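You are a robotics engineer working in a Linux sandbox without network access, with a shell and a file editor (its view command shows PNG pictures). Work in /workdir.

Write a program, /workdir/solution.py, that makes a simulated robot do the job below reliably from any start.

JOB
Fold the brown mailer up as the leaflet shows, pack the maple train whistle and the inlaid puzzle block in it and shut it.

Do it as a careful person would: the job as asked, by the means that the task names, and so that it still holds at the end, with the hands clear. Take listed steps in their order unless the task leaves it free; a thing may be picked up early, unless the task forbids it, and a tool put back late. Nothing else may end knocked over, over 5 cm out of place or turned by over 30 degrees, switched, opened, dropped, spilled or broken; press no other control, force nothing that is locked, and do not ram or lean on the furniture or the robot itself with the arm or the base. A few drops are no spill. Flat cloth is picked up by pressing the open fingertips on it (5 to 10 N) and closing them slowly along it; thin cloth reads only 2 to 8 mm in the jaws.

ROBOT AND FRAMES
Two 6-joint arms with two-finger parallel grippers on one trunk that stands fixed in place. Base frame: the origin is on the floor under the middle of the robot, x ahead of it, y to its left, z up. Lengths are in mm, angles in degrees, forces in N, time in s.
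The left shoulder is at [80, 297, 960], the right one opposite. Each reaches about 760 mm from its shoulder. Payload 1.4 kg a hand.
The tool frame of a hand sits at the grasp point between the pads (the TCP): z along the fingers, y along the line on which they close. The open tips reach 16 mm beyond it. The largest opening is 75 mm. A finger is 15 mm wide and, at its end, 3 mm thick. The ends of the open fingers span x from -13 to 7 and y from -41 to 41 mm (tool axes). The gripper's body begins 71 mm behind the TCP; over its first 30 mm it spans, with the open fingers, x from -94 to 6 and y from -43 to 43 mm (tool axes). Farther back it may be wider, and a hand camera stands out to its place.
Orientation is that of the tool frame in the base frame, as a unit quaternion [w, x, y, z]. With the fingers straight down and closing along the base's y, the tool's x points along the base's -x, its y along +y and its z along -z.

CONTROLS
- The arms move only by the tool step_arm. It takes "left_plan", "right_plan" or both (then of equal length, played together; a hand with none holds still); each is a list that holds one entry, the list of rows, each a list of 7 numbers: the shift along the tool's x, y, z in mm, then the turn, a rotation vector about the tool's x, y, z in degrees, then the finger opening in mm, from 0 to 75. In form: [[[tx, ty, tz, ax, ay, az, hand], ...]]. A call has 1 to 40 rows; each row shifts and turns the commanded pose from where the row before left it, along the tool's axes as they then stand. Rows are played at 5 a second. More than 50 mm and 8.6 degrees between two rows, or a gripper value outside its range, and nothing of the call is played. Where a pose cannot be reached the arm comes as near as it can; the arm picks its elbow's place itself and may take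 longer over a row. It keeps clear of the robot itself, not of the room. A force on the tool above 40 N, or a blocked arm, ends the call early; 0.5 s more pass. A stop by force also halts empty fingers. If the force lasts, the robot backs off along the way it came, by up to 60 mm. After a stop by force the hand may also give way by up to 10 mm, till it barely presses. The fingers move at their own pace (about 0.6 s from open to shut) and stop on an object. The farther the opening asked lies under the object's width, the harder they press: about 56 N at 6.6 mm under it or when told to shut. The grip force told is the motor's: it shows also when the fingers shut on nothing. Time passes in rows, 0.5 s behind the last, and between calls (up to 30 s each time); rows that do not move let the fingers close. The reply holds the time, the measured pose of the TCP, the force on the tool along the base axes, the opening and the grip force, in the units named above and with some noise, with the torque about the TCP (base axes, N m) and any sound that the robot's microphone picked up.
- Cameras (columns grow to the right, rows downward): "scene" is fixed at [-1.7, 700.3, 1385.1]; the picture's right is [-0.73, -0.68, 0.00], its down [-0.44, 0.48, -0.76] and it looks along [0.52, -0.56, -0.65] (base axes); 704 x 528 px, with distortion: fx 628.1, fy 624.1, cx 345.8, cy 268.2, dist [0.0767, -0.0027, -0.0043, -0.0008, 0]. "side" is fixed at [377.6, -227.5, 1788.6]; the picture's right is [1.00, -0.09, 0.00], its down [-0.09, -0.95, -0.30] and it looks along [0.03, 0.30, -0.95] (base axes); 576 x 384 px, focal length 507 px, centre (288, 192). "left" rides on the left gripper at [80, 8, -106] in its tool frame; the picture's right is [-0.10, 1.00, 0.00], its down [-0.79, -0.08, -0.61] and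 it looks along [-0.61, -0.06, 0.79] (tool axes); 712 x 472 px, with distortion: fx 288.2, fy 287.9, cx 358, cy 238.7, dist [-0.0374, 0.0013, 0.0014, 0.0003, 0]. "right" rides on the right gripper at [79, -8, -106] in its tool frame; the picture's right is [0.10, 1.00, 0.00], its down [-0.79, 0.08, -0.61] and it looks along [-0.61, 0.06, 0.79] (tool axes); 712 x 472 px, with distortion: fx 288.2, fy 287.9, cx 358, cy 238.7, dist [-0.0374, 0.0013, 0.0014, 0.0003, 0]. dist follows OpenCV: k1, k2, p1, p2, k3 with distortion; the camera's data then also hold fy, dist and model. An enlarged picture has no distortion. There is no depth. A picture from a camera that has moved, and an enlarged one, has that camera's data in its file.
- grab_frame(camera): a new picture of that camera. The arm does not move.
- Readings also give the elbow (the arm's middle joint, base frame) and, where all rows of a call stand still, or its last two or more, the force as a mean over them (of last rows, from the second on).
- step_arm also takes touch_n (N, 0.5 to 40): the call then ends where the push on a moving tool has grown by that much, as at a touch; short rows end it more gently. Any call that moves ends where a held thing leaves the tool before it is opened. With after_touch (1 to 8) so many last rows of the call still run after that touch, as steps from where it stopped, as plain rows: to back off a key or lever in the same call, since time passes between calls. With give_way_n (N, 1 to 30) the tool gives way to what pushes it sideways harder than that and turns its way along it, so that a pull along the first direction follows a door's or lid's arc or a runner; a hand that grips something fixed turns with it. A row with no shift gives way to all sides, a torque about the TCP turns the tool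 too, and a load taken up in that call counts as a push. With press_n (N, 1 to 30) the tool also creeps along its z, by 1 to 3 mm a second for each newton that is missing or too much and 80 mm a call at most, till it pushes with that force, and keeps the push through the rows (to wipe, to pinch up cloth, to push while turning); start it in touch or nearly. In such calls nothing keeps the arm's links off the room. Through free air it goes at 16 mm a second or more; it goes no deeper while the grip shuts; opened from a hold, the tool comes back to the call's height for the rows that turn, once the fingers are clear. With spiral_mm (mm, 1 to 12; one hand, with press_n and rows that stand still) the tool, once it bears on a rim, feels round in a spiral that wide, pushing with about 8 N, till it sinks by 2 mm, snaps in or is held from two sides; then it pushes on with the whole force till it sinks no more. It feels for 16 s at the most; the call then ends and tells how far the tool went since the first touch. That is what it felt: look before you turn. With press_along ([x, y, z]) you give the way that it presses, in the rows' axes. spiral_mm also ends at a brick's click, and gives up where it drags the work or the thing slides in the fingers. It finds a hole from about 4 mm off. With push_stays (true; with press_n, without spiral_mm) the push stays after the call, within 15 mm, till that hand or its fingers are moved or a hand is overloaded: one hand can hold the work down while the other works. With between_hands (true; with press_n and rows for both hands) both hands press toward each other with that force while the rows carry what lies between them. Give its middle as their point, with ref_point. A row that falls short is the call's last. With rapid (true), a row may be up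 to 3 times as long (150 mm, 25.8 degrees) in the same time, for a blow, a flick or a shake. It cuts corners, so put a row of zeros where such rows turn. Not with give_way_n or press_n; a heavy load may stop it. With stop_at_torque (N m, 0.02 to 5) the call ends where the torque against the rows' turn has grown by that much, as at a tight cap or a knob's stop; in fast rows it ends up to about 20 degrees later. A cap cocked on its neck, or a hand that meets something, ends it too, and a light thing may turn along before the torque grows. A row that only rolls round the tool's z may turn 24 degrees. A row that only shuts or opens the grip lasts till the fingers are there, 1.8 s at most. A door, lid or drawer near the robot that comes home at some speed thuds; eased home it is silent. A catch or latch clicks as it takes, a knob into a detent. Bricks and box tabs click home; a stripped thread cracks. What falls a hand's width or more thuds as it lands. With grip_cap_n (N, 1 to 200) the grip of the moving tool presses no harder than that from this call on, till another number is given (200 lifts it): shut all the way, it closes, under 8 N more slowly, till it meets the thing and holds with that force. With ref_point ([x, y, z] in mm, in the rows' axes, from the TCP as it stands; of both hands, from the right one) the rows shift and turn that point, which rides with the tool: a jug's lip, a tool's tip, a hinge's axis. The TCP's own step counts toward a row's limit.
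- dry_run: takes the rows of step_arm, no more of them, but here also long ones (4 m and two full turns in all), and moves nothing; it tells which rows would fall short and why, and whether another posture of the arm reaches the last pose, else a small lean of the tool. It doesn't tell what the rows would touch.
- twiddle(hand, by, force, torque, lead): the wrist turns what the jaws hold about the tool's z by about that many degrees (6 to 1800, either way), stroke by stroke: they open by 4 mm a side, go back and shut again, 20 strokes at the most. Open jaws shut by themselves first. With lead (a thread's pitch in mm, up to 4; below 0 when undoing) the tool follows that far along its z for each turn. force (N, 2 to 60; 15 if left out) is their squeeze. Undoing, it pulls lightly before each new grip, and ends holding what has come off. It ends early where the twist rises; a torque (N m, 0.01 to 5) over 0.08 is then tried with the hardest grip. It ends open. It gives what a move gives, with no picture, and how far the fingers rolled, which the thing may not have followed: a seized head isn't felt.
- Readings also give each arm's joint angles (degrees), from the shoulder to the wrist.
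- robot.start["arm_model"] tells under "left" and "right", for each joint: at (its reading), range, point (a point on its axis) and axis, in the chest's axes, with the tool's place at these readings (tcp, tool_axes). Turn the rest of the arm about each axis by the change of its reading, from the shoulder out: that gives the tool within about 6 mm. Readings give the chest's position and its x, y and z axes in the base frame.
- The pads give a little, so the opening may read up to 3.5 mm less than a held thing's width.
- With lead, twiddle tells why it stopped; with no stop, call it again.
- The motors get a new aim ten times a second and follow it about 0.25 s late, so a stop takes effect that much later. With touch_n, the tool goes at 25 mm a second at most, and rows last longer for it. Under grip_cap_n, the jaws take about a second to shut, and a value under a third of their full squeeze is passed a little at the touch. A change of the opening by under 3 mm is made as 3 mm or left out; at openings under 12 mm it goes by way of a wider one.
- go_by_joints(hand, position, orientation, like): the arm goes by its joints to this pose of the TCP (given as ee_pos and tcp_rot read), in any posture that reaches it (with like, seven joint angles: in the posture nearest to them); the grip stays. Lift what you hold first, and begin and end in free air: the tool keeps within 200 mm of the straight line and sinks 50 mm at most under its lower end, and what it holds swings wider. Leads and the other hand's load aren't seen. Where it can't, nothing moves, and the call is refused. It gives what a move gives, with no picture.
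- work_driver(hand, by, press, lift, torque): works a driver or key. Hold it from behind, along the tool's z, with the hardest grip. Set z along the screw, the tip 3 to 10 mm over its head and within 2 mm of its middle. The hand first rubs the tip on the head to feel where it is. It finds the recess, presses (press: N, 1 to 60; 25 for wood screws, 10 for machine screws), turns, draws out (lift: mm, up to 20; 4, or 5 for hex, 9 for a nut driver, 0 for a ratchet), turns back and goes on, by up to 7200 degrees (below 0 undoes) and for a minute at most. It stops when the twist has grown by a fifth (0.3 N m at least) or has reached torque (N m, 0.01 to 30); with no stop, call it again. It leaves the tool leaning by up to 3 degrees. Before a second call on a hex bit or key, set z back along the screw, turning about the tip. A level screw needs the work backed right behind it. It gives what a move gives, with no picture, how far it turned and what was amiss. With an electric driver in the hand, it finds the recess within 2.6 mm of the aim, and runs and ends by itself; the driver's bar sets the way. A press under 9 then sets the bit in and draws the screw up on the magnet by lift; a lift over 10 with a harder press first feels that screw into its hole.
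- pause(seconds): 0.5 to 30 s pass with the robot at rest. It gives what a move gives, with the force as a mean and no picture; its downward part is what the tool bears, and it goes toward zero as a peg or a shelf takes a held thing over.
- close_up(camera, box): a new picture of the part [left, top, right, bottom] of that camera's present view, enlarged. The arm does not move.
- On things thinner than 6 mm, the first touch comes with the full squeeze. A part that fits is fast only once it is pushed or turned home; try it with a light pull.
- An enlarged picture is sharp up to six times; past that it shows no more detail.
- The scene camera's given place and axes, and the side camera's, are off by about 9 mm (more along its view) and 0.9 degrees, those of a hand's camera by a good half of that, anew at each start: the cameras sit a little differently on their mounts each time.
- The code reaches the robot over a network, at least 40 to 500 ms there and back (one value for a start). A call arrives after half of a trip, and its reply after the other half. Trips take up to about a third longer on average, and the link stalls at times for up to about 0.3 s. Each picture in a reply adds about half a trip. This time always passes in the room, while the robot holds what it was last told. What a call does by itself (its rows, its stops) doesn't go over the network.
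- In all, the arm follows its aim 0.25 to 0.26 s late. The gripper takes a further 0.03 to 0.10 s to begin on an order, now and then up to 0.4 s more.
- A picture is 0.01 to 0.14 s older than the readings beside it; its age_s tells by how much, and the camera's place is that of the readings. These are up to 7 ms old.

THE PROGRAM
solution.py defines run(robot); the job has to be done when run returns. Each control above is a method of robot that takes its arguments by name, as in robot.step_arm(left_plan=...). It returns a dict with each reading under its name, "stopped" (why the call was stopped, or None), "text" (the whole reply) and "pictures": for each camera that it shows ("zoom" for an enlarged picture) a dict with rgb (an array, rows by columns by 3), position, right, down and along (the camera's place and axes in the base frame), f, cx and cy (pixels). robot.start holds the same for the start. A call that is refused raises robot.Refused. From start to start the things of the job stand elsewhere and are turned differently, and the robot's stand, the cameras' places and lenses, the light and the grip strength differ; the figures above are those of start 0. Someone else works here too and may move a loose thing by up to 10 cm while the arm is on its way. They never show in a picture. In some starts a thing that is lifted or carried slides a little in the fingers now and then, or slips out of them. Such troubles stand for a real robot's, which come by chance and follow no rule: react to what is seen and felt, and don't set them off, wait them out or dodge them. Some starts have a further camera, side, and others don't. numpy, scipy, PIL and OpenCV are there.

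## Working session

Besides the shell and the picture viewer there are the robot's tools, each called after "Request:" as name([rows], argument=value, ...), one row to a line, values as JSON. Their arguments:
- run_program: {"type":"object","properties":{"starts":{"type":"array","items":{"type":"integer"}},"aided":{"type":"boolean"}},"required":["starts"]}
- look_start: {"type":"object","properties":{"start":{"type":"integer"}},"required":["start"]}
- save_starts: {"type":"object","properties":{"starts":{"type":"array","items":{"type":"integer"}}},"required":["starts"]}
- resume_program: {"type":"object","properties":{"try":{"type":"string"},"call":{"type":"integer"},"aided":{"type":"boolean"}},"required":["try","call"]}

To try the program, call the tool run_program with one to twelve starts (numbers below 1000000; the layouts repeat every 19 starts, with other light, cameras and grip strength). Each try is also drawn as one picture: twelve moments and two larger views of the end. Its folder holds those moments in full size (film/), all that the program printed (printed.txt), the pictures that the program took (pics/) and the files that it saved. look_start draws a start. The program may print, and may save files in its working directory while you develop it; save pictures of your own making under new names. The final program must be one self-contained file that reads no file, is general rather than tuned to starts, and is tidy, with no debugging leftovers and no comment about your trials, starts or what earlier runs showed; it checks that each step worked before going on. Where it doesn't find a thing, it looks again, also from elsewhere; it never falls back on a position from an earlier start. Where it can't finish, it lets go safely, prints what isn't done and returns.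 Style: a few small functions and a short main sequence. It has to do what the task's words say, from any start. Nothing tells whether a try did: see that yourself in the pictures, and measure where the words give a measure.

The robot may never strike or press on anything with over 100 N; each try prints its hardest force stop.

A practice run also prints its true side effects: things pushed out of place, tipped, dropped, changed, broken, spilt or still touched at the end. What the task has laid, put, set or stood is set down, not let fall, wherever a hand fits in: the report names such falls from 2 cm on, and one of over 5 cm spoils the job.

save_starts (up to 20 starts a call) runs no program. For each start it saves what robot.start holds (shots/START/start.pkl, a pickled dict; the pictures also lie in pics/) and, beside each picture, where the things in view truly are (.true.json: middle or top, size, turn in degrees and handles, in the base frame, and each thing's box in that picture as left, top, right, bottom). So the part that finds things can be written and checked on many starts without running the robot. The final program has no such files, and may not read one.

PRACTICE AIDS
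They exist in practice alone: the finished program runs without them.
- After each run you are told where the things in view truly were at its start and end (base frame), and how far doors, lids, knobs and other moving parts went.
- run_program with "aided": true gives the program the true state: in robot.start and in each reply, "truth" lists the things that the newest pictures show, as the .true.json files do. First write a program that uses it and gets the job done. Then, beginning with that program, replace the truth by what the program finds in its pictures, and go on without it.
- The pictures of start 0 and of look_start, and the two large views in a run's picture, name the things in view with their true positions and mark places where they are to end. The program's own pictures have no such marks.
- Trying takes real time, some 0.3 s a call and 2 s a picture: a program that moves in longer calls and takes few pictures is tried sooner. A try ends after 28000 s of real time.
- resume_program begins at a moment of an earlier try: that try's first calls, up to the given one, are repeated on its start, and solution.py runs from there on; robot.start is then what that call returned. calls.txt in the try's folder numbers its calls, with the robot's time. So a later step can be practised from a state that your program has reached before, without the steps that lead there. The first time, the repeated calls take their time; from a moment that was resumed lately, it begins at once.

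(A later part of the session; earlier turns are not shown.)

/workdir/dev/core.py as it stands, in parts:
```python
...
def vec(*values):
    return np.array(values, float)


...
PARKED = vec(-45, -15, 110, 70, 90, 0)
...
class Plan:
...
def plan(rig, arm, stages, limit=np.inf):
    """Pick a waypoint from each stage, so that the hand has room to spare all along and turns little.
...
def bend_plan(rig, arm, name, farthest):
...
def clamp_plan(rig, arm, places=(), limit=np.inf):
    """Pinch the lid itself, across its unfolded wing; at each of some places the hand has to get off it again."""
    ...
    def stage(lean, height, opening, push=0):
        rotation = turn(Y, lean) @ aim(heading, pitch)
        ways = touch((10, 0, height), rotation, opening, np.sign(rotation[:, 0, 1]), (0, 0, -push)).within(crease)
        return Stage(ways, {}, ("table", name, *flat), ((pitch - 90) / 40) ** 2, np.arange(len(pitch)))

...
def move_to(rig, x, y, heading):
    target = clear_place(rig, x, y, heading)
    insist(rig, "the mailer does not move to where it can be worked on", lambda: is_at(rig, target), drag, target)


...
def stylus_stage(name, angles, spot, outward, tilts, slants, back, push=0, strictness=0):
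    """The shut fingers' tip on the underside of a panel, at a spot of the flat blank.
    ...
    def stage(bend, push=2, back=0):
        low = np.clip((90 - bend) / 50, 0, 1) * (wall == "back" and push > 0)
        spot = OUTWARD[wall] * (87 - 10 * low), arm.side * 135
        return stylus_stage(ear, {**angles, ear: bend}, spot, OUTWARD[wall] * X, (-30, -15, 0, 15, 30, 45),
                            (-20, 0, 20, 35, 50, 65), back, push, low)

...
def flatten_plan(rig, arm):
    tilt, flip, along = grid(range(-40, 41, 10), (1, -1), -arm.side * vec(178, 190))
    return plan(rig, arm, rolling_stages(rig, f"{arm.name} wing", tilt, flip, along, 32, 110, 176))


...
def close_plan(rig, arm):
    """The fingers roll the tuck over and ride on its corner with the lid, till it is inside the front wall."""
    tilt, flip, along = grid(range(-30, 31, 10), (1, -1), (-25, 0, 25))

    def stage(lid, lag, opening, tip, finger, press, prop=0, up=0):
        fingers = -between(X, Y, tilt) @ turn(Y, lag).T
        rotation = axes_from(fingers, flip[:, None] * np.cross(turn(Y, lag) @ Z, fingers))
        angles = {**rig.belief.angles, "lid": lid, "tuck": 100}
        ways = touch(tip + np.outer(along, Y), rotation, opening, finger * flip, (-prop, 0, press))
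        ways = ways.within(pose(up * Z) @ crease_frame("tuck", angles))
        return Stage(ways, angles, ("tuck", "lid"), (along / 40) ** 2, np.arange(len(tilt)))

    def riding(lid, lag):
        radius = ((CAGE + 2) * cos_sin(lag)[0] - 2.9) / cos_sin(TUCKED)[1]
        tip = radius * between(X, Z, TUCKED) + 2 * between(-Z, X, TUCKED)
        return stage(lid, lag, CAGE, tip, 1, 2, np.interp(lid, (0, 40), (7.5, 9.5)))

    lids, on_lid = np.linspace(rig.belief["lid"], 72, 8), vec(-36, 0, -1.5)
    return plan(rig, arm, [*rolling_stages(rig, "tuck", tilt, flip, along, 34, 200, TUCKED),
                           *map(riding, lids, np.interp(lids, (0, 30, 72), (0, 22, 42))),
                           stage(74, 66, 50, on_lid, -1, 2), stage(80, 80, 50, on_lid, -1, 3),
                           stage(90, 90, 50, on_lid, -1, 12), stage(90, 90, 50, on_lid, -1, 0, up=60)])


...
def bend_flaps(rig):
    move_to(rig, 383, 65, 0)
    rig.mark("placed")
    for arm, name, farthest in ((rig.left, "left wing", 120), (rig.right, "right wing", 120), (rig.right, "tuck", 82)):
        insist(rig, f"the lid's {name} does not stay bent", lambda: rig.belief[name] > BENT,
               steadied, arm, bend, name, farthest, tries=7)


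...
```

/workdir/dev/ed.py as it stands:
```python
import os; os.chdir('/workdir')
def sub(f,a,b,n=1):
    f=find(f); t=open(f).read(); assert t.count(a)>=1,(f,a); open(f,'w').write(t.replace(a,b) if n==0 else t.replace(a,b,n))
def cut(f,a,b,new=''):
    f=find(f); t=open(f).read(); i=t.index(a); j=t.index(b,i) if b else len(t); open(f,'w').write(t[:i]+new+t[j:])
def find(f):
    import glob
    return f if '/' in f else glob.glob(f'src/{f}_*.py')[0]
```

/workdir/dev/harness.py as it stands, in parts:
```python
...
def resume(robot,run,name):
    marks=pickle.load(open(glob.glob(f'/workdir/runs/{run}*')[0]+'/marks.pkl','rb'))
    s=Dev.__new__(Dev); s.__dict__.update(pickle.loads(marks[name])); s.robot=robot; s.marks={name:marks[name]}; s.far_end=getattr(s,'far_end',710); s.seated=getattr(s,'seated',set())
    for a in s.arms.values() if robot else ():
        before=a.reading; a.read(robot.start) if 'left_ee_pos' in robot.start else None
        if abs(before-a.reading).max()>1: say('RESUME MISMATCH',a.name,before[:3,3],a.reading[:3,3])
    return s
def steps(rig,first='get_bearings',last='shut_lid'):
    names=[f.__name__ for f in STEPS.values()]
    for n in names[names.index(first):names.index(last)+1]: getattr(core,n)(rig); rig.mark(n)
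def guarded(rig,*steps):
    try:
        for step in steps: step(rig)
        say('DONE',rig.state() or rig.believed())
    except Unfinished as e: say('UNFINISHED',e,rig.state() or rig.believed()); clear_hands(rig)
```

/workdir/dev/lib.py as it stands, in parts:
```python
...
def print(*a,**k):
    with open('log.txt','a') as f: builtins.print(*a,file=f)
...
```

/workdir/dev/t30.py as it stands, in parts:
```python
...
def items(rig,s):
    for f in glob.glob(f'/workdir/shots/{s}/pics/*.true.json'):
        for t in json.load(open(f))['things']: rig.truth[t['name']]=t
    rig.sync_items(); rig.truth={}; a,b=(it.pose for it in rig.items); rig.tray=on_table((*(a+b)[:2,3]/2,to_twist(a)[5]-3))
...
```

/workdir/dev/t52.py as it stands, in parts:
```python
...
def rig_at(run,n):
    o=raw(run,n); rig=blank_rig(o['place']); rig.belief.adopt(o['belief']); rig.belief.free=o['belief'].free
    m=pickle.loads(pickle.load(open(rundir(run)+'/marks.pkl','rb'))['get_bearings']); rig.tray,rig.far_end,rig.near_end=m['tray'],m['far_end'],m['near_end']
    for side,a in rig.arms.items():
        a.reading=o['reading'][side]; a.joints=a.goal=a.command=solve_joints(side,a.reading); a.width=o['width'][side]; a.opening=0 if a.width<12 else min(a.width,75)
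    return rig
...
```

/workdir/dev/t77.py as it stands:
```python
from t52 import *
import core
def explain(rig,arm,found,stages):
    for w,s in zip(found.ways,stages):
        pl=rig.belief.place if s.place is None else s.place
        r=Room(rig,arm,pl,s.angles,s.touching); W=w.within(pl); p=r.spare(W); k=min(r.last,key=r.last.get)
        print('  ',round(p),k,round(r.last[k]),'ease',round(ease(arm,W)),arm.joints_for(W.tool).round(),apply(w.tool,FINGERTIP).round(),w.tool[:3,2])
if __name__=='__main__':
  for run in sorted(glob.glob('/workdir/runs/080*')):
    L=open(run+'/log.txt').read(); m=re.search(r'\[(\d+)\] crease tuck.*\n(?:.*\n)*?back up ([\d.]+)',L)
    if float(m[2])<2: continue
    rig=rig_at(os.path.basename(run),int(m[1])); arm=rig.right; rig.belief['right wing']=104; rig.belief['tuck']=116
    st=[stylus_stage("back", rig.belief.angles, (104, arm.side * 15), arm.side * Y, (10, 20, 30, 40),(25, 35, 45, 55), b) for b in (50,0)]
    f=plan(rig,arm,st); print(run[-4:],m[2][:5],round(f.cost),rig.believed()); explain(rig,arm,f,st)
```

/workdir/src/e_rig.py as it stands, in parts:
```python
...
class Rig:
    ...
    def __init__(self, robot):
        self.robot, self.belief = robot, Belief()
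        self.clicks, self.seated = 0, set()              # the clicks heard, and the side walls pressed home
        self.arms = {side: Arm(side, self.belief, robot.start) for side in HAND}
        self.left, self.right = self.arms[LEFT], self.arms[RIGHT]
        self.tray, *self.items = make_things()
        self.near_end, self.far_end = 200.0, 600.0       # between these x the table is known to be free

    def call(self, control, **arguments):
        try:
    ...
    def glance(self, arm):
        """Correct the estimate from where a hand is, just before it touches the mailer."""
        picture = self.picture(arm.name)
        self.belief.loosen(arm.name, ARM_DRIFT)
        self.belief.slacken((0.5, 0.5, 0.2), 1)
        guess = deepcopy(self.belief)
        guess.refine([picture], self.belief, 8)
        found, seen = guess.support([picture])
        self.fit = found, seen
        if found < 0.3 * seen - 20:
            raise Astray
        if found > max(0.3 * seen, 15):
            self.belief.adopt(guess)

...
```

```bash
cd /workdir; cp -r src src_ctx15; cat dev/devrun.py; cat src/h_sides.py
```

```text
import sys; sys.path.insert(0,'/workdir/dev')
from plan import *
def run(robot): guarded(Dev(robot),steps)
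# ---------------------------------------------------------------- ears and side walls

WORKING_PLACE = {LEFT: (400, 195, 0), RIGHT: (368, 180, 20)}      # where each hand gets at its side of the mailer
PACKING_PLACE = (380, 65, -30)
# Points on the edges of the shut fingers.
STYLUS = np.array([(x, y * np.interp(z, (-60, -13, 0, 16), (26, 7, 4.5, 2.3)), z) for z in range(16, -70, -4)
                   for x in np.linspace(np.interp(z, (-52, -40, 16), (-90, -58, -4)), 8, 4) for y in (-1, 1)])


def hold_plan(rig, arm):
    """Pinch the front wall from above, near the arm's own end and leaning away from the other."""
    lean, flip, along = grid(range(-10, 56, 5), (1, -1), (40, 50, 60))
    grasps = grasps_at(-105, arm.side * along, -between(-X, arm.side * Y, lean), flip)
    body = apply(panel_pose("front", {"front": 90}) @ grasps, BODY_BALLS[:, :3])
    crowding = np.exp(-(arm.side * body[..., 1] - BODY_BALLS[:, 3]).min(1) / 25)
    return plan(rig, arm, grip_stages(rig, "front", grasps, [{"front": 87}], crowding))


def take_hold(rig, arm):
    if rig.other(arm).holds:
        let_go(rig, rig.other(arm))
        park(rig, rig.other(arm))
        raise Astray
    held, = pinch(rig, hold_plan(rig, arm))
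    rig.move({arm: [replace(held, push=(0, 0, -4))]})
    rig.belief.expect({"front": 87}, 4)


def hold(rig, arm):
    insist(rig, "the front wall cannot be held", lambda: arm.holds, take_hold, arm)


def set_ear(rig, arm, wall):
    """Pinch a folded ear from above and bring it, and its wall, square."""
    ear = ear_of(wall, arm.side)
    slant, flip = grid(range(0, 61, 5), (1, -1))
    grasps = grasps_at(OUTWARD[wall] * 99, arm.side * 130, -between(OUTWARD[wall] * X, arm.side * Y, slant), flip)
    stages = grip_stages(rig, ear, grasps, [{}, {wall: 92, ear: 90}, {wall: 86, ear: 90}])
    _, beyond, square = pinch(rig, plan(rig, arm, stages))
    rig.move({arm: [beyond]}, pace=6, rest=8)
    rig.st("beyond", arm)
    rig.move({arm: [square]}, pace=3)
    let_go(rig, arm)
    rig.belief.expect({wall: 84, ear: 90}, 4)


def stylus_stage(name, angles, spot, outward, tilts, slants, back, push=0, strictness=0):
    """The shut fingers' tip on the underside of a panel, at a spot of the flat blank.

    The hand is tilted off the panel's face, and slanted from a direction along it toward the panel's far edge.
    The stricter, the less the fingers may touch the panel farther along that direction than their tip."""
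    tilt, slant, roll = grid(tilts, slants, range(-180, 180, 15))
    fingers = -between(between(outward, np.cross(Z, PANELS[name].axis), slant), -Z, tilt)
    rotation = axes_from(fingers, Z) @ turn(Z, roll)
    points = vec(*spot, 0) + (STYLUS - FINGERTIP) @ rotation.swapaxes(1, 2)
    heights = np.where(outside_by(name, points) < 0, points[..., 2], 0)
    proud = heights.max(1, keepdims=True)
    beyond = np.where(heights > proud - 1.5, (points - vec(*spot, 0)) @ outward, 0).max(1)
    ways = touch(vec(*spot, 0) - proud * Z - back * fingers, rotation, push=push * Z)
    costs = (proud[:, 0] / 10) ** 2 + strictness * (beyond / 10) ** 2
    return Stage(ways.within(panel_pose(name, angles)), angles, (name,), costs)


def ear_plan(rig, arm, wall):
    """Sweep an ear in; a back ear low at first, or its wall would tip over and its edge catch on the side flap."""
    ear, angles = ear_of(wall, arm.side), rig.belief.angles

    def stage(bend, push=2, back=0):
        low = np.clip((90 - bend) / 50, 0, 1) * (wall == "back" and push > 0)
        spot = OUTWARD[wall] * (87 - 10 * low), arm.side * 135
        return stylus_stage(ear, {**angles, ear: bend}, spot, OUTWARD[wall] * X, (-30, -15, 0, 15, 30, 45),
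                            (-20, 0, 20, 35, 50, 65), back, push, low)

    start = angles[ear] - 18
    return plan(rig, arm, [stage(start, 0, 55), stage(start, 0), *map(stage, np.linspace(start + 20, 150, 8)),
                           stage(75, 0), stage(70, 0, 55)])


def clear_wing(rig, arm):
    """Bend the lid's wing back if it stands out over the mailer's side."""
    wing = f"{arm.name} wing"
    insist(rig, f"the lid's {wing} is in the way", lambda: rig.belief[wing] < 8 + 2 * max(88 - rig.belief["back"], 0),
           bend, arm, wing, -25)


def fold_ear(rig, arm, wall):
    hold(rig, rig.other(arm))
    _, *ways, loose, clear = approach(rig, ear_plan(rig, arm, wall))
    rig.move({arm: ways}, pace=10)
    rig.call("pause", seconds=20)
    rig.st("swept", arm)
    rig.move({arm: [*ways[-2:-4:-1], loose, clear]}, pace=15)
    rig.belief.expect({ear_of(wall, arm.side): 86})


def fold_ears(rig):
    move_to(rig, *WORKING_PLACE[LEFT])
    for arm in (rig.right, rig.left):
        for wall in OUTWARD:
            ear = ear_of(wall, arm.side)
            insist(rig, f"the {ear} does not stay in", lambda: rig.belief[ear] > 72, fold_ear, arm, wall)


SPRUNG, STANDING = 25, 80          # a side flap that is higher than this has been lifted before, or is rolled down


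def flap_of(side):
    return [f"{HAND[side]} {part}" for part in ("outer", "inner", "rim")]


def side_plan(rig, arm):
    """The shut fingers lift a side flap and bend it over; opening, they roll it down round the ears and squeeze it.

    A flap that is bent over already is taken between the open fingers at once."""
    side, (pitch, along) = arm.side, grid(range(45, 91, 5), range(-35, 11, 5))
    outer, inner = (rig.belief[name] for name in flap_of(side)[:2])

    def stage(y, z, lean, opening, folds, press=0):
        tips = np.column_stack([along, 0 * along + side * y, 0 * along + z])
        ways = touch(tips, turn(X, -side * lean) @ aim(0, pitch), opening, -side, (0, 0, -press))
        touching = ("table", "floor", *flap_of(side), ear_of("front", side), ear_of("back", side))
        return Stage(ways, dict(zip(flap_of(side), folds)), touching, (along / 40) ** 2 + ((pitch - 90) / 80) ** 2)

    def lifting(rise, radius, lean, opening=0):
        tip = vec(98, 0) + radius * vec(*cos_sin(rise)) - (opening + 2) * (opening > 0) * vec(*cos_sin(-lean))
        return stage(*tip, lean, opening, (max(rise, outer), inner))

    def rolling(dip, squeeze=0):
        y, z = vec(92, 63) - np.interp(dip, (-10, 66), (42, 59)) * vec(*cos_sin(dip))
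        lean = np.interp(dip, (0, 60), (25, 0))
        return stage(y, z, lean, (102 - squeeze - y) / cos_sin(lean)[0], (90, 45 + dip / 2), 2 * (dip > -20))

    if outer > STANDING:
        stages = [stage(74, z, 0, 38, (90, 90)) for z in (85, 16)]
    elif outer > SPRUNG and inner > 35:
        rises = outer - 12, outer - 12, *np.linspace(outer - 10, 95, 7)
        stages = [*map(lifting, rises, (110, 75, *[48] * 7), (50, 50, *np.linspace(50, 27, 7)), [62] * 9),
                  *(rolling(dip, 6) for dip in (-10, 15, 35, 52, 66))]
    else:
        low = max(outer - 20, 6.5)
        stages = [*map(lifting, (low + 4, low - 1, low, *np.linspace(low + 18, 85, 4)), (160, 140, 110, *[104] * 4),
                       (50, 50, 50, 50, 43, 35, 28)), *map(rolling, (-60, -35, -10, 15, 35, 52, 66))]
    return plan(rig, arm, [*stages, stage(94, 16, 0, 0, (90, 90))])


def slide(rig, holder, target):
    """Take the mailer to a place with the hand that holds its front wall."""
    held = holder.way.within(inverse(rig.belief.place))
    stops = np.linspace(rig.belief["place"], target, 5)[1:]
    rig.move({holder: [replace(held.within(on_table(stop)), push=(0, 0, -1)) for stop in stops]}, pace=6)
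    rig.move({holder: [held.within(on_table(target))]}, rest=3)
    rig.belief.reset("place", target, (8, 8, 4))
    survey(rig)


def make_way(rig, arm):
    """Have the other hand hold the mailer in a good place, with the wing and the back ear out of a side's way."""
    hold(rig, rig.other(arm))
    target = clear_place(rig, *WORKING_PLACE[arm.side])
    if not is_at(rig, target):
        slide(rig, rig.other(arm), target)
    clear_wing(rig, arm)
    askew = rig.belief["back"] < 83 or abs(rig.belief[ear_of("back", arm.side)] - 90) > 5
    if askew and rig.belief[f"{arm.name} outer"] <= SPRUNG:
        set_ear(rig, arm, "back")


def roll_side(rig, arm, ways):
    """Roll a side flap up and over; if it lies flat, the other hand tips the mailer for the fingers to get under it."""
    side, holder = arm.side, rig.other(arm)
    far_edge = 100 if rig.belief[f"{holder.name} outer"] > 60 else 150
    held, pivot = holder.way, rig.belief.place @ pose(-side * far_edge * Y)
    if rig.belief[f"{arm.name} outer"] <= SPRUNG:
        tipped = held.within(pivot @ pose(rotation=turn(X, side * 9.5)) @ inverse(pivot))
        rig.move({holder: [replace(tipped, push=(0, 0, 0))]}, pace=4)
    rig.move({arm: ways[1:3]}, pace=10)
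    rig.st("under", arm)
    rig.move({arm: [ways[3]], holder: [held]}, pace=6)
    rig.move({arm: ways[4:]}, pace=10)
    rig.st("over", arm)


def latch(rig, arm, shut, clicks):
    """Squeeze a rolled-down wall and bear on it ever more off-centre, which drives its tabs into their slots."""
    along = apply(shut.tool, FINGERTIP)[0]

    def way(opening, lean=0, press=0, lever=0):
        tip, rotation = vec(along, arm.side * 94.5, 25), turn(X, arm.side * lean) @ shut.tool[:3, :3]
        return replace(touch(tip, rotation, opening, 0, (0, 0, -press)).within(rig.belief.place),
                       at=FINGERTIP - lever * arm.side * Y @ rotation)

    rig.move({arm: [way(18)]}, pace=4, rest=2)
    rig.settle(arm, within=3)
    rig.move({arm: [way(0)]}, rest=4)
    rig.st("regrip", arm)
    if rig.other(arm).holds:
        let_go(rig, rig.other(arm))
        park(rig, rig.other(arm))
    for lean, press, lever in zip(range(0, 13, 2), (9, 14, 17, 19, 20, 20, 20), (20, 65, 95, 115, 130, 145, 155)):
        if not rig.move({arm: [way(0, lean, press, lever)]}, pace=1, rest=3, again=0) or rig.clicks >= clicks:
            break
        rig.st(f"lean {lean}", arm)
    rig.st(f"lean {lean}", arm)
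    rig.move({arm: [way(0, lean / 2, 6, 50)]}, pace=2)


def fold_side(rig, arm, clicks):
    standing = rig.belief[f"{arm.name} outer"] > STANDING
    if not standing:
        make_way(rig, arm)
    found = side_plan(rig, arm)
    ways = approach(rig, found)
    if not standing:
        roll_side(rig, arm, ways[:10])
    rig.move({arm: ways[1 if standing else 10:]}, pace=6, rest=4)
    rig.st("shut", arm, rig.other(arm))
    rig.mark(f"squeezed {arm.name}")
    rig.belief.expect({**dict.fromkeys(flap_of(arm.side)[:2], 90), "front": 88, "back": 88}, 7)
    if 5 < arm.width < 16:
        latch(rig, arm, found.ways[-1], clicks)
    let_go(rig, arm, back=80)


def rim_plan(rig, arm):
    """The push leans inward, or it would tip the mailer over its edge."""
    heading, pitch, tilt = grid((90, -90), (80, 85, 90, 95, 100), range(0, 21, 5))
    rotation = turn(Y, -tilt) @ aim(heading, pitch)

    def stage(height, press):
        tips = vec(0, arm.side * 92, height) + 3 * rotation[:, :, 0]
        ways = touch(tips, rotation, 50, 0, -press * vec(0, 0.18 * arm.side, 1))
        touching = (*flap_of(arm.side), *(ear_of(wall, arm.side) for wall in OUTWARD))
        return Stage(ways, {}, touching, ((pitch - 90) / 10) ** 2 + (tilt / 5) ** 2, np.arange(len(tilt)))

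    pressing = [stage(63, press) for press in (5, 10, 15, 21, 12, 0)]
    return plan(rig, arm, [stage(85, 0), stage(64, 0), *pressing, stage(90, 0)])


def press_rim(rig, arm):
    """Press on a side wall's rim with both fingertips, which drives its tabs all the way home."""
    _, *ways = approach(rig, rim_plan(rig, arm))
    for way in ways:
        rig.move({arm: [way]}, pace=6, rest=3)
        rig.st("rim", arm)
        if apply(arm.tool, FINGERTIP)[2] < TABLE + 52:
            rig.move({arm: ways[-1:]}, pace=6)
            raise Astray
    rig.seated.add(arm.side)


def fold_sides(rig):
    for arm in (rig.left, rig.right):
        clicks = rig.clicks + 2                  # each of a wall's two tabs clicks as it drops into its slot
        insist(rig, f"the {arm.name} side wall has not clicked home", lambda: rig.clicks >= clicks,
               fold_side, arm, clicks, tries=6)
        rig.belief.fix({f"{arm.name} {part}": 90 for part in ("outer", "inner", "front ear", "back ear")})
        rig.mark(f"side {arm.name}")
    rig.belief.fix({"front": 90, "back": 90})
    move_to(rig, *PACKING_PLACE)
    rig.mark("turned")
    for arm in rig.arms.values():
        insist(rig, f"the {arm.name} side wall is not pressed home", lambda: arm.side in rig.seated, press_rim, arm)
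```

```bash
cd /workdir; cat src/g_walls.py; ls runs | tail -14; grep -n "close\|>>" runs/080_start3807*/log.txt | tail -30
```

```text
# ---------------------------------------------------------------- lifting flat panels, moving the blank, raising walls

OUTWARD = {"front": -1, "back": 1}
EAR_LENGTH = 55.3


def ear_of(wall, side):
    return f"{HAND[side]} {wall} ear"


def pry_plan(rig, arm, name, along, width):
    """With one fingertip in a flat panel's crease and one at its edge, the hand leans over and takes the edge along."""
    panel = PANELS[name]
    crease = panel_pose(panel.parent, rig.belief.angles) @ pose(panel.hinge * (1, 1, 0) + along * X,
                                                                axes_from(Z, np.cross(panel.axis, Z)))
    flat = [other for other in PANELS if panel_pose(other, rig.belief.angles)[2, 2] > 0.94]
    heading, pitch = grid((90, -90), range(45, 130, 5))

    def stage(lean, height, opening, push=0):
        rotation = turn(Y, lean) @ aim(heading, pitch)
        ways = touch((10, 0, height), rotation, opening, np.sign(rotation[:, 0, 1]), (0, 0, -push)).within(crease)
        return Stage(ways, {}, ("table", name, *flat), ((pitch - 90) / 40) ** 2, np.arange(len(pitch)))

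    span = width + 10
    return plan(rig, arm, [stage(-3.5, 15, 75), stage(-3.5, 3, 75, 17), stage(-3.5, 3, span, 17),
                           stage(-1.5, 3, span, 18), stage(12, 3, width, 18), stage(52, 3, width - 3, 12),
                           stage(52, 15, 75), stage(20, 60, 75)])


def pry(rig, found):
    arm, (_, down, closed, levelled, begun, leaning, loose, clear) = found.arm, approach(rig, found)
    rig.move({arm: [replace(down, push=(0, 0, 0)), down]}, pace=6, rest=2)
    shutting = [closed] * 2 + [closed.toward(levelled, share) for share in np.linspace(0, 1, 10)]
    rig.move({arm: [replace(way, opening=0) for way in shutting]}, grip_cap_n=6)
    rig.st("caught", arm)
    leans = [levelled.toward(begun, 0.4), levelled.toward(begun, 0.7), begun, leaning]
    rig.move({arm: [replace(way, opening=0) for way in leans]}, pace=12)
    rig.st("leant", arm)
    rig.move({arm: [replace(leaning, opening=75, push=(0, 0, -3)), loose, clear]}, grip_cap_n=200)


def ear_stages(rig, wall, side, folds, places=None):
    """Stages that pinch an ear's corner and carry its wall through some angles, the ear bending as suits the arm."""
    ear, angles = ear_of(wall, side), rig.belief.angles
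    slant, flip, bend = grid(range(30, 111, 10), (1, -1), range(-40, 81, 5))
    x, y = (np.interp(slant, (0, 45, 90), each) for each in ((107, 99, 86), (115, 130, 142)))
    grasps = grasps_at(OUTWARD[wall] * x, side * y, -between(OUTWARD[wall] * X, side * Y, slant), flip)
    families = slant * flip
    now, first = panel_pose(ear, angles) @ grasps, panel_pose(ear, {wall: folds[0], ear: bend}) @ grasps
    around = pose(apply(now, -7 * Z) - apply(first, -7 * Z)) @ first
    lower_tip = apply(around, FINGERTIP)[:, 2] - 17 * abs(around[:, 2, 1])
    around = pose(np.clip(7 - lower_tip, 0, 9)[:, None] * around[:, :3, 1] * np.sign(around[:, 2:3, 1])) @ around
    askew = 0.004 * ((bend - angles[ear]) ** 2 + (folds[0] - angles[wall]) ** 2)
    stages = [Stage(Way(pose(-35 * now[:, :3, 2]) @ around, 32), {}, (ear,), askew, families),
              Stage(Way(around, 32), {}, (ear,), askew, families)]
    for fold, place in zip(folds, places or [None] * len(folds)):
        least, most = np.interp(fold, (0, 90, 145), (-10, -25, -40)), np.interp(fold, (90, 120, 145), (80, 10, -10))
        stages.append(Stage(Way(panel_pose(ear, {wall: fold, ear: bend}) @ grasps, 0), {wall: fold}, (ear,),
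                            1e3 * ((bend < least) | (bend > most)), families, place))
    return stages


def clear_place(rig, x, y, heading):
    """The place nearest to a wanted one where the mailer is on the table and off the leaflet and the tray."""
    points = mailer_points(on_table((0, 0, heading)), rig.belief.angles)
    x = max(x, rig.near_end - 20 - points[SAMPLE_PANEL == 0, 0].min())
    x = min(x, (rig.far_end + 0.3 * (points[:, 2] - TABLE) - points[:, 0]).min())
    while rig.tray.distance(points + (x, y, 0)).min() < 22:
        y += 5
    return vec(x, y, heading)


def is_at(rig, place):
    return (abs(rig.belief["place"] - place) < (14, 18, 6)).all()


def is_lifted(rig, wall):
    return rig.belief[wall] + rig.belief[ear_of(wall, LEFT)] > 18


def lift_ear(rig, wall):
    ear = ear_of(wall, LEFT)
    pry(rig, min((pry_plan(rig, arm, ear, OUTWARD[wall] * 83, EAR_LENGTH) for arm in rig.arms.values()),
                 key=lambda each: each.cost))
    rig.belief.expect({ear: 24})


def drag(rig, target):
    """Slide the mailer toward a place: by its lid if that stands, else by a left ear, which has to be lifted first."""
    start = rig.belief["place"]
    stops = [start] + [clear_place(rig, *stop) for stop in np.linspace(start, target, 7)[1:]]
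    places, choices = list(map(on_table, stops)), []
    if rig.belief["back"] > 60:
        choices = [(clamp_plan(rig, arm, places[1:], limit=20), None) for arm in rig.arms.values()]
    else:
        for wall in OUTWARD:
            with rig.belief.supposing({} if is_lifted(rig, wall) else {ear_of(wall, LEFT): 24}):
                stages = ear_stages(rig, wall, LEFT, [rig.belief[wall]] * len(places), places)
                choices.append((plan(rig, rig.left, stages, limit=30), wall))
    found, wall = min(choices, key=lambda each: each[0].cost - 10 * len(each[0].ways) + 18 * (each[1] == "front"))
    if len(found.ways) < 4:
        raise Astray
    if wall and not is_lifted(rig, wall):
        return lift_ear(rig, wall)
    pinch(rig, found)
    rig.move({found.arm: list(map(Way.within, found.ways[2:], places))}, pace=12, rest=3)
    rig.belief.reset("place", stops[len(found.ways) - 3], (8, 8, 4))
    rig.st("dragged", found.arm)
    let_go(rig, found.arm, back=45 if wall else 85)
    rig.belief.expect({ear_of(wall, LEFT): 25} if wall else {})


def move_to(rig, x, y, heading):
    target = clear_place(rig, x, y, heading)
    insist(rig, "the mailer does not move to where it can be worked on", lambda: is_at(rig, target), drag, target)


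def fold_by_ear(rig, wall):
    """Fold a wall by its left ear as far as the arm gets, and hold it there for the crease to set."""
    now, choices = rig.belief[wall], []
    for head_start in (0, 15, 30) if now > 12 else (0,):
        folds = np.r_[now + head_start:146:14, 153]
        found = plan(rig, rig.left, ear_stages(rig, wall, LEFT, folds), limit=25 if now < 12 and wall == "back" else 32)
        choices.append((found, folds[:max(len(found.ways) - 2, 0)]))
    found, folds = min(choices, key=lambda choice: choice[0].cost - choice[1].max(initial=0))
    if len(folds) < 2:
        raise Astray
    arm, ways, rest = found.arm, pinch(rig, found), springs_back_to(folds[-1])
    rig.move({arm: [replace(way, push=(0, 0, -3)) for way in ways[1:]]}, pace=12)
    rig.st(f"fold {folds[-1]:.0f}", arm)
    rig.call("pause", seconds=25)
    easing = [replace(way, push=(0, 0, -1.5)) for way, fold in zip(ways, folds) if fold > rest + 22]
    rig.move({arm: easing[::-1] or ways[-1:]}, pace=12)
    let_go(rig, arm, ways[abs(folds - rest - 8).argmin()], back=45)
    rig.belief.expect({wall: rest + 5, **{ear_of(wall, side): 10 for side in HAND}})


def folding_place(rig, wall):
    """Where the left hand can follow a wall's ear all the way round; the leaflet may leave little room for the lid."""
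    if wall == "front":
        return clear_place(rig, 422, 175, -19)
    x = clear_place(rig, np.clip(rig.far_end - 295, 320, 365), 230, 14)[0]
    return clear_place(rig, x, np.clip(rig.belief["place"][1], 200, 260), np.interp(x, (305, 340, 390), (5, 18, 27)))


def raise_wall(rig, wall):
    """The next step toward having a wall stand: get the mailer in place, lift the wall's left ear, or fold."""
    place = folding_place(rig, wall)
    if not is_at(rig, place):
        drag(rig, place)
    elif not is_lifted(rig, wall):
        lift_ear(rig, wall)
    else:
        fold_by_ear(rig, wall)


def raise_walls(rig):
    insist(rig, "the back wall does not stand", lambda: rig.belief["back"] > 82, raise_wall, "back", tries=24)
    rig.mark("back")
    insist(rig, "the front wall does not stand", lambda: rig.belief["front"] > 66, raise_wall, "front", tries=20)
079_start3800
079_start3805
080_start3801
080_start3802
080_start3803
080_start3804
080_start3806
080_start3807
080_start3809
080_start3811
080_start3812
080_start3813
080_start3814
080_start3815
146:   >> 332 heard: click, click
169:   >> 382 heard: click, click
272:--- steadied left close_lid
276:--- steadied left close_lid
279:--- steadied left close_lid
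280:MARK close 637 t=2324 tuck=46 LW=104 RW=172 | [393.  64.   1.] z741 t0 10:22
281:plan steadied close_lid left 22 cost 6.9
293:[665] close l[ 15.8   8.3 142.8] F[2 0 7] w38/4 r[ 76.9 -13.3  66.6] F[ 0 -2  5] w0/44 lid=19 tuck=116 LW=103 RW=104 | [397.  75.   6.] z741 t0
294:[666] close l[  7.9   7.6 136.6] F[1 0 8] w38/6 r[ 76.6 -13.1  66.7] F[ 0 -2  5] w0/44 lid=25 tuck=116 LW=103 RW=103 | [397.  75.   6.] z741 t0
295:[667] close l[ -1.9   7.  125.8] F[0 0 7] w38/6 r[ 76.3 -13.   66.8] F[ 3 -2  5] w0/45 lid=35 tuck=116 LW=103 RW=103 | [398.  75.   6.] z741 t0
296:[668] close l[ -8.7   7.2 116.1] F[-2  0  7] w38/5 r[ 75.5 -13.   67.1] F[ 2 -3  6] w0/45 lid=43 tuck=116 LW=103 RW=103 | [398.  75.   6.] z741 t0
297:[669] close l[-14.9   6.3 103.4] F[-2  0  6] w38/5 r[ 75.  -12.7  67.3] F[ 2 -3  6] w0/45 lid=54 tuck=116 LW=103 RW=103 | [398.  75.   6.] z741 t0
298:[670] close l[-17.9   6.8  90.5] F[-3  1  5] w38/5 r[ 74.5 -12.7  67.3] F[ 4 -3  6] w0/44 lid=64 tuck=116 LW=103 RW=103 | [400.  76.   5.] z741 t0
299:[671] close l[-16.6  10.7  75.9] F[-4  1  5] w38/3 r[ 74.  -12.8  67.1] F[ 4 -3  6] w0/45 lid=73 tuck=116 LW=103 RW=103 | [405.  80.   1.] z741 t0
300:[672] close l[-35.2  -1.1  79.5] F[-1  1  2] w50/0 r[ 74.7 -10.8  64.9] F[1 0 2] w0/44 lid=74 tuck=101 LW=103 RW=103 | [400.  79.   2.] z741 t0
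301:[673] close l[-37.6  -0.8  72.7] F[-1  1  2] w50/0 r[ 74.5 -10.9  64.5] F[0 0 2] w0/44 lid=82 tuck=97 LW=103 RW=103 | [400.  79.   2.] z741 t0
302:   >> 674 stopped in row 3 (left hand): the force on the tool passed its limit at 40 N (the readings are from after the stop); the commanded pose is now the measured one
303:[675] close l[-41.    2.6  59. ] F[ 2 -1  8] w50/0 r[69.  -7.6 58.4] F[-2 -2  2] w0/44 lid=91 tuck=88 LW=103 RW=103 | [398.  80.   1.] z741 t0
304:[676] close l[-45.9   1.4 120.7] F[ 0  0 -2] w50/0 r[66.2 -6.7 57.7] F[-2 -1  1] w0/45 lid=91 tuck=88 LW=103 RW=103 | [393.  84.   0.] z741 t0
```

```bash
cd /workdir/dev; cat t52.py | head -40; cat t78.py; cat digest.sh; cat build.py
```

```text
from obs import *
def rig_at(run,n):
    o=raw(run,n); rig=blank_rig(o['place']); rig.belief.adopt(o['belief']); rig.belief.free=o['belief'].free
    m=pickle.loads(pickle.load(open(rundir(run)+'/marks.pkl','rb'))['get_bearings']); rig.tray,rig.far_end,rig.near_end=m['tray'],m['far_end'],m['near_end']
    for side,a in rig.arms.items():
        a.reading=o['reading'][side]; a.joints=a.goal=a.command=solve_joints(side,a.reading); a.width=o['width'][side]; a.opening=0 if a.width<12 else min(a.width,75)
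    return rig
def why(rig,arm,found,stages):
    for w,s,p in zip(found.ways,stages,found.spares):
        pl=rig.belief.place if s.place is None else s.place
        r=Room(rig,arm,pl,s.angles,s.touching); w=w.within(pl); r.spare(w); k=min(r.last,key=r.last.get)
        print(round(p),k,round(r.last[k]),'ease',round(ease(arm,w)),arm.joints_for(w.tool).round())
if __name__=='__main__':
    rig=rig_at('064_start51',90); now=rig.belief['back']; folds=np.r_[now:146:14,153]
    st=ear_stages(rig,'back',LEFT,folds); f=plan(rig,rig.left,st,limit=25); why(rig,rig.left,f,st); print(rig.far_end,rig.near_end,rig.belief['place'],rig.left.joints)
from t77 import *
rig=rig_at('080_start3807',653); arm=rig.right; rig.belief['right wing']=104; rig.belief['tuck']=116
print(rig.far_end,rig.near_end)
def go(tilts,slants,y=15,r=104):
    st=[stylus_stage("back", rig.belief.angles, (r, arm.side * y), arm.side * Y, tilts,slants, b) for b in (50,0)]
    f=plan(rig,arm,st); print(tilts,slants,y,r,round(f.cost,1)); explain(rig,arm,f,st)
go((10,20,30,40),(25,35,45,55))
go((5,10,15,20,25,30,40),(5,15,25,35,45,55,65))
go((5,10,15,20,25,30,40),(5,15,25,35,45,55,65),40)
for fe in (570,585,600):
    rig.far_end=fe; print(fe); go((10,20,30,40),(25,35,45,55))
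#!/bin/bash
# usage: digest.sh RUN
for d in /workdir/runs/$1*; do
  echo "== $(basename $d) $(tail -1 $d/printed.txt | cut -c1-130)"
  grep -E '^--- ' $d/log.txt | awk '{k=$2; if ($2=="fold_ear"||$2=="steadied"||$2=="raise_wall"||$2=="fold_side"||$2=="press_rim") k=$2"_"$3; if ($2=="fold_ear") k=k"_"$4; if ($2=="steadied") k="st_"$4"_"$5$6; c[k]++; if(!(k in o)){o[k]=n++; a[n-1]=k}} END{for(i=0;i<n;i++) if (c[a[i]]>1) printf "%s=%d ",a[i],c[a[i]]; print ""}'
  grep -E 'ASTRAY|UNSEEN|REFUSED|not seen|>> .*(stopped|leant|out of reach|left the|thud|slid)' $d/log.txt | cut -c1-150 | head -6
done
"""concatenate src/*.py into dev/core.py (and, with 'final', without the hooks into solution.py)"""
import glob,sys,re
def build():
    text='\n\n'.join(open(f).read() for f in sorted(glob.glob('/workdir/src/[a-z]_*.py')))
    open('/workdir/dev/core.py','w').write(text); return text
def stripped(text):
    return re.sub(r'(?m)^ *(rig\.st\(|log\(|rig\.mark\(|self\.(last|fit|score) =).*\n','',text)
if __name__=='__main__':
    t=build(); open('/workdir/dev/final.py','w').write(stripped(t))
    if 'final' in sys.argv: open('/workdir/solution.py','w').write(stripped(t))
    print(t.count('\n'),'lines',stripped(t).count('\n'),'final')
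```

```bash
cd /workdir/dev; cat > t79.py <<'EOF'
from t77 import *
rig=rig_at('080_start3807',653)
print(rig.far_end,rig.near_end)
for a in rig.arms.values(): a.joints=a.goal=a.command=PARKED
base=dict(rig.belief.angles)
def setb(**k):
    for n,v in k.items(): rig.belief[n.replace('_',' ')]=v
def back(tilts,slants,ys=(15,)):
    arm=rig.right
    return min(plan(rig,arm,[stylus_stage("back", rig.belief.angles, (104, arm.side * y), arm.side * Y, tilts,slants, b) for b in (50,0)]).cost for y in ys)
for fe in (555,570,600):
  rig.far_end=fe
  for x in (383,373,363,353,343):
    rig.belief['place']=vec(x,65,0)
    setb(left_wing=0,right_wing=0,tuck=0,lid=0)
    c=[clamp_plan(rig,a).cost for a in rig.arms.values()]
    b=[bend_plan(rig,a,n,f) for a,n,f in ((rig.left,'left wing',120),(rig.right,'right wing',120),(rig.right,'tuck',82))]
    setb(left_wing=70,right_wing=70,tuck=46)
    fl=[flatten_plan(rig,a).cost for a in rig.arms.values()]
    setb(left_wing=104,right_wing=172)
    cl=close_plan(rig,rig.left).cost
    rig.belief['place']=vec(x+12,75,4)
    setb(right_wing=104,tuck=116)
    print(fe,x,'clamp',np.round(c),'bend',[(len(f.ways),round(f.cost)) for f in b],'flat',np.round(fl),'close',round(cl,1),'back',round(back((10,20,30,40),(25,35,45,55))),round(back((5,10,20,30,40),(15,25,35,45,55,65))),round(back((5,10,20,30,40),(15,25,35,45,55,65),(40,))))
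EOF
python3 t79.py
```

```text
554.6057729367099 138.68387307000097
555 383 clamp [0. 0.] bend [(9, 5), (9, 4), (9, 2)] flat [1. 3.] close 4.3 back 297 174 40
555 373 clamp [0. 0.] bend [(9, 5), (9, 4), (9, 3)] flat [1. 3.] close 4.1 back 171 107 30
555 363 clamp [0. 0.] bend [(9, 5), (9, 4), (9, 2)] flat [1. 3.] close 4.0 back 102 12 12
555 353 clamp [0. 0.] bend [(9, 5), (9, 4), (9, 2)] flat [1. 3.] close 3.7 back 28 5 2
555 343 clamp [0. 0.] bend [(9, 5), (9, 4), (9, 2)] flat [1. 3.] close 3.1 back 12 2 2
570 383 clamp [0. 0.] bend [(9, 5), (9, 4), (9, 2)] flat [1. 3.] close 4.3 back 169 34 22
570 373 clamp [0. 0.] bend [(9, 5), (9, 4), (9, 3)] flat [1. 3.] close 4.1 back 73 14 10
570 363 clamp [0. 0.] bend [(9, 5), (9, 4), (9, 2)] flat [1. 3.] close 4.0 back 43 2 2
570 353 clamp [0. 0.] bend [(9, 5), (9, 4), (9, 2)] flat [1. 3.] close 3.7 back 4 2 2
570 343 clamp [0. 0.] bend [(9, 5), (9, 4), (9, 2)] flat [1. 3.] close 3.1 back 1 1 1
600 383 clamp [0. 0.] bend [(9, 5), (9, 4), (9, 2)] flat [1. 3.] close 4.3 back 28 2 2
600 373 clamp [0. 0.] bend [(9, 5), (9, 4), (9, 3)] flat [1. 3.] close 4.1 back 6 2 2
600 363 clamp [0. 0.] bend [(9, 5), (9, 4), (9, 2)] flat [1. 3.] close 4.0 back 1 1 1
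600 353 clamp [0. 0.] bend [(9, 5), (9, 4), (9, 2)] flat [1. 3.] close 3.7 back 1 1 1
600 343 clamp [0. 0.] bend [(9, 5), (9, 4), (9, 2)] flat [1. 3.] close 3.1 back 1 1 1
```

```bash
cd /workdir/dev; python3 - <<'EOF'
from ed import *
sub('j','''                           stage(90, 90, 50, on_lid, -1, 12), stage(90, 90, 50, on_lid, -1, 0, up=60)])''',
'''                           *(stage(lid, lid, 50, on_lid, -1, press) for lid, press in ((86, 4), (90, 5), (90, 12))),
                           stage(90, 90, 50, on_lid, -1, 0, up=60)])''')
sub('j','''    move_to(rig, 383, 65, 0)
''','''    move_to(rig, min(383, rig.far_end - 205), 65, 0)             # with room behind it for the hand that backs it up
''')
sub('e','''        """Correct the estimate from where a hand is, just before it touches the mailer."""
''','''        """Correct the estimate from where a hand is, just before it touches the mailer.

        If the picture does not bear the estimate out, the step is called off, unless a survey has just confirmed it."""
''')
sub('e','''        if found < 0.3 * seen - 20:
            raise Astray
''','''        confirmed, self.doubted = (abs(self.belief["place"] - self.doubted) < (8, 8, 3)).all(), np.inf
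        if found < 0.3 * seen - 20 and not confirmed:
            self.doubted = self.belief["place"].copy()
            raise Astray
''')
sub('e','''        self.near_end, self.far_end = 200.0, 600.0       # between these x the table is known to be free
''','''        self.near_end, self.far_end = 200.0, 600.0       # between these x the table is known to be free
        self.doubted = np.inf                            # the mailer's place, if the last glance did not show it there
''')
sub('dev/harness.py',"s.seated=getattr(s,'seated',set())","s.seated=getattr(s,'seated',set()); s.doubted=getattr(s,'doubted',np.inf)")
EOF
cd /workdir/dev; python3 build.py; python3 lint.py; grep MARK ../runs/080_start3807/log.txt ../runs/080_start3812/log.txt | cut -c1-120; cat plan.py | head -20
cat > /workdir/solution.py <<'EOF'
import sys; sys.path.insert(0,'/workdir/dev')
from plan import *
def run(robot):
    rig=resume(robot,'080_start3807','pack_items'); guarded(rig,lambda r:steps(r,'bend_flaps','shut_lid'))
EOF
```

```text
2027 lines 1988 final
unused local seek score
unused local seek score
undefined set()
../runs/080_start3807/log.txt:MARK get_bearings 37 t=121  | [264. 111.   3.] z741 t0 10:00
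../runs/080_start3807/log.txt:MARK back 127 t=468 B=87 Lb=-6 Rb=-12 | [317. 197.   9.] z741 t0 10:03
../runs/080_start3807/log.txt:MARK raise_walls 196 t=740 F=82 B=82 Lb=-6 Rb=-12 | [421. 168. -18.] z741 t0 10:05
../runs/080_start3807/log.txt:MARK fold_ears 300 t=1181 F=88 B=73 Lf=94 Lb=90 Rf=97 Rb=91 | [412. 190.  -1.] z741 t0 10:
../runs/080_start3807/log.txt:MARK squeezed left 320 t=1235 LO=90 LT=70 LI=110 Lf=90 Lb=90 Rf=97 Rb=91 | [414. 187.  -1.
../runs/080_start3807/log.txt:MARK side left 343 t=1309 LO=90 LT=79 LI=100 Lf=90 Lb=90 Rf=97 Rb=91 | [407. 187.  -2.] z7
../runs/080_start3807/log.txt:MARK squeezed right 372 t=1397 LO=90 LT=79 LI=100 Lf=90 Lb=90 RO=90 RT=71 RI=109 Rf=90 Rb=
../runs/080_start3807/log.txt:MARK side right 393 t=1464 LO=90 LT=79 LI=100 Lf=90 Lb=90 RO=90 RT=80 RI=100 Rf=90 Rb=90 |
../runs/080_start3807/log.txt:MARK turned 411 t=1533 LO=90 LT=79 LI=100 Lf=90 Lb=90 RO=90 RT=80 RI=100 Rf=90 Rb=90 | [39
../runs/080_start3807/log.txt:MARK fold_sides 454 t=1662  | [396.  67. -30.] z741 t0 10:15
../runs/080_start3807/log.txt:MARK pack_items 513 t=1837  | [394.  67. -30.] z741 t0 10:16
../runs/080_start3807/log.txt:MARK placed 530 t=1897  | [392.  64.   0.] z741 t0 10:17
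../runs/080_start3807/log.txt:MARK bend_flaps 613 t=2243 tuck=46 LW=172 RW=71 | [394.  60.   3.] z742 t0 10:21
../runs/080_start3807/log.txt:MARK close 637 t=2324 tuck=46 LW=104 RW=172 | [393.  64.   1.] z741 t0 10:22
../runs/080_start3807/log.txt:MARK shut_lid 688 t=2452 lid=91 tuck=88 LW=103 RW=103 | [392.  84.  -1.] z741 t0 10:23
../runs/080_start3812/log.txt:MARK get_bearings 35 t=111  | [367. 205. -21.] z741 t0 10:00
../runs/080_start3812/log.txt:MARK back 142 t=491 B=87 Lb=-4 Rb=-13 | [354. 197.  19.] z741 t0 10:03
../runs/080_start3812/log.txt:MARK raise_walls 213 t=750 F=81 B=82 Lb=-4 Rb=-13 | [428. 181. -14.] z741 t0 10:05
../runs/080_start3812/log.txt:MARK fold_ears 317 t=1165 F=87 B=69 Lf=93 Lb=90 Rf=94 Rb=96 | [409. 197.   0.] z741 t0 10:
../runs/080_start3812/log.txt:MARK squeezed left 337 t=1213 LO=90 LT=71 LI=109 Lf=90 Lb=90 Rf=94 Rb=96 | [410. 191.  -1.
../runs/080_start3812/log.txt:MARK side left 361 t=1278 LO=90 LT=77 LI=102 Lf=90 Lb=90 Rf=94 Rb=96 | [408. 196.  -1.] z7
../runs/080_start3812/log.txt:MARK squeezed right 398 t=1382 LO=90 LT=77 LI=102 Lf=90 Lb=90 RO=90 RT=73 RI=108 Rf=90 Rb=
../runs/080_start3812/log.txt:MARK side right 417 t=1440 LO=90 LT=77 LI=102 Lf=90 Lb=90 RO=90 RT=79 RI=100 Rf=90 Rb=90 |
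../runs/080_start3812/log.txt:MARK turned 436 t=1506 LO=90 LT=77 LI=102 Lf=90 Lb=90 RO=90 RT=79 RI=100 Rf=90 Rb=90 | [38
../runs/080_start3812/log.txt:MARK fold_sides 479 t=1626  | [383.  82. -29.] z741 t0 10:15
../runs/080_start3812/log.txt:MARK pack_items 540 t=1795  | [385.  82. -28.] z741 t0 10:16
../runs/080_start3812/log.txt:MARK placed 558 t=1853  | [388.  74.   0.] z741 t0 10:17
../runs/080_start3812/log.txt:MARK bend_flaps 644 t=2183 tuck=46 LW=172 RW=72 | [391.  68.   6.] z742 t0 10:21
../runs/080_start3812/log.txt:MARK close 668 t=2258 tuck=46 LW=104 RW=172 | [390.  73.   3.] z741 t0 10:22
../runs/080_start3812/log.txt:MARK shut_lid 718 t=2372 lid=91 tuck=88 LW=103 RW=103 | [372.  84.   3.] z741 t0 10:23
"""offline feasibility helpers"""
import sys; sys.path.insert(0,'/workdir/dev')
from harness import *
LAY=[(315,253,-24),(330,99,-13),(371,273,8),(468,237,37),(332,276,16),(389,175,-37),(397,57,-13),(264,111,3),(329,240,22),(409,166,8),(467,205,32),(356,51,-6),(367,205,-21),(299,222,-5),(303,160,7),(418,30,4),(325,108,4),(472,242,-39),(276,164,26)]
def PL(x,y,h): return pose((x,y,TABLE),turn(Z,h))
FLAT={k:0. for k in HINGES}
E0=np.zeros(15)
def margin(side,tool): return joint_margin(readings_for(side,tool,E0))
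_c={}
def cloud(g):
    g=round(g)
    if g not in _c:
        P=model.gripper_parts(g); _c[g]=(np.vstack([P['f+'][::3],P['f-'][::3]]),np.vstack([P[k][::2] for k in model.BODY]))
    return _c[g]
def dist(name,M,pts):
    L=apply(inverse(M),pts); d2=outside_by(name,L); dz=abs(L[:,2]-1.5)-1.5
    return np.where((d2<0)&(dz<0),np.maximum(d2,dz),np.hypot(np.maximum(d2,0),np.maximum(dz,0))).min()
def gaps(tool,g,ang,touching=()):
    "tool in box frame"
    f,b=(apply(tool,c) for c in cloud(g)); al=np.vstack([f,b]); out={'table':al[:,2].min()}
```

Request:
resume_program(try="080_start3807", call=513, aided=true)

```text
start 3807: the program ran to its end; ended at 2445 s after 174 calls; force stops 0; side effects: none; picture: runs/081_start3807/film.png
truly, at the start (base frame, mm): brown mailer middle [264.0, 111.0, 741.0], turned -87.0 degrees; maple train whistle middle [251.0, -220.0, 752.0], turned -139.0 degrees; brown mailer inside top [268.0, 112.0, 743.0], turned -87.0 degrees; inlaid puzzle block middle [305.0, -288.0, 752.0], turned -146.0 degrees; brown mailer left inner wall middle [255.0, 304.0, 741.0], turned to 0.0 degrees (shut 90.0, open 0.0); brown mailer left wall top middle [256.0, 272.0, 741.0], turned to 0.0 degrees (shut 90.0, open 0.0); brown mailer left back ear middle [345.0, 236.0, 741.0], turned to 0.0 degrees (shut 90.0, open 0.0); order tray middle [279.0, -255.0, 746.0], turned -142.0 degrees; brown mailer left outer wall middle [258.0, 239.0, 741.0], turned to -0.0 degrees (shut 90.0, open 0.0); brown mailer left lid wing middle [435.0, 228.0, 741.0], turned to 0.0 degrees (shut 90.0, open 0.0); brown mailer left front ear middle [171.0, 228.0, 741.0], turned to -0.0 degrees (shut 90.0, open 0.0); brown mailer back wall middle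 [352.0, 115.0, 741.0], turned to -0.0 degrees (shut 90.0, open 0.0); brown mailer lid middle [439.0, 119.0, 741.0], turned to -0.0 degrees (shut 90.0, open 0.0)
truly, at the end (base frame, mm): brown mailer middle [363.0, 67.0, 741.0], turned -90.0 degrees; maple train whistle middle [397.0, 60.0, 751.0], turned -88.0 degrees; brown mailer inside top [367.0, 67.0, 743.0], turned -90.0 degrees; inlaid puzzle block middle [346.0, 40.0, 751.0], turned -88.0 degrees; order tray middle [274.0, -248.0, 746.0], turned -141.0 degrees; brown mailer left wall top middle [363.0, 162.0, 801.0], turned to 88.9 degrees (shut 90.0, open 0.0); brown mailer left front ear middle [329.0, 162.0, 770.0], turned to 89.5 degrees (shut 90.0, open 0.0); brown mailer left outer wall middle [363.0, 166.0, 771.0], turned to 89.5 degrees (shut 90.0, open 0.0); brown mailer left inner wall middle [363.0, 158.0, 772.0], turned to 90.4 degrees (shut 90.0, open 0.0); brown mailer left lid wing middle [363.0, 149.0, 777.0], turned to 103.2 degrees (shut 90.0, open 0.0); brown mailer left back ear middle [395.0, 162.0, 769.0], turned to 89.5 degrees (shut 90.0, open 0.0)
truly, parts that move: brown mailer left inner wall turns from 90 (shut) to 0 (open) degrees: 0 at the start, 0 to 112.1 on the way, 90.4 at the end; brown mailer left wall top turns from 90 (shut) to 0 (open) degrees: 0 at the start, 0 to 91.1 on the way, 88.9 at the end; brown mailer left back ear turns from 90 (shut) to 0 (open) degrees: 0 at the start, -31.7 to 150.9 on the way, 89.5 at the end; brown mailer left outer wall turns from 90 (shut) to 0 (open) degrees: -0 at the start, -0 to 90.5 on the way, 89.5 at the end; brown mailer left lid wing turns from 90 (shut) to 0 (open) degrees: 0 at the start, -1.6 to 172 on the way,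 103.2 at the end; brown mailer left front ear turns from 90 (shut) to 0 (open) degrees: -0 at the start, -35.3 to 157.3 on the way, 89.5 at the end; brown mailer back wall turns from 90 (shut) to 0 (open) degrees: -0 at the start, -0.1 to 146.9 on the way, 91.2 at the end; brown mailer lid turns from 90 (shut) to 0 (open) degrees: -0 at the start, -1.4 to 91.1 on the way, 91.1 at the end
DONE lid=91 tuck=88 LW=103 RW=103 | [363.  67.   0.] z741 t0
```

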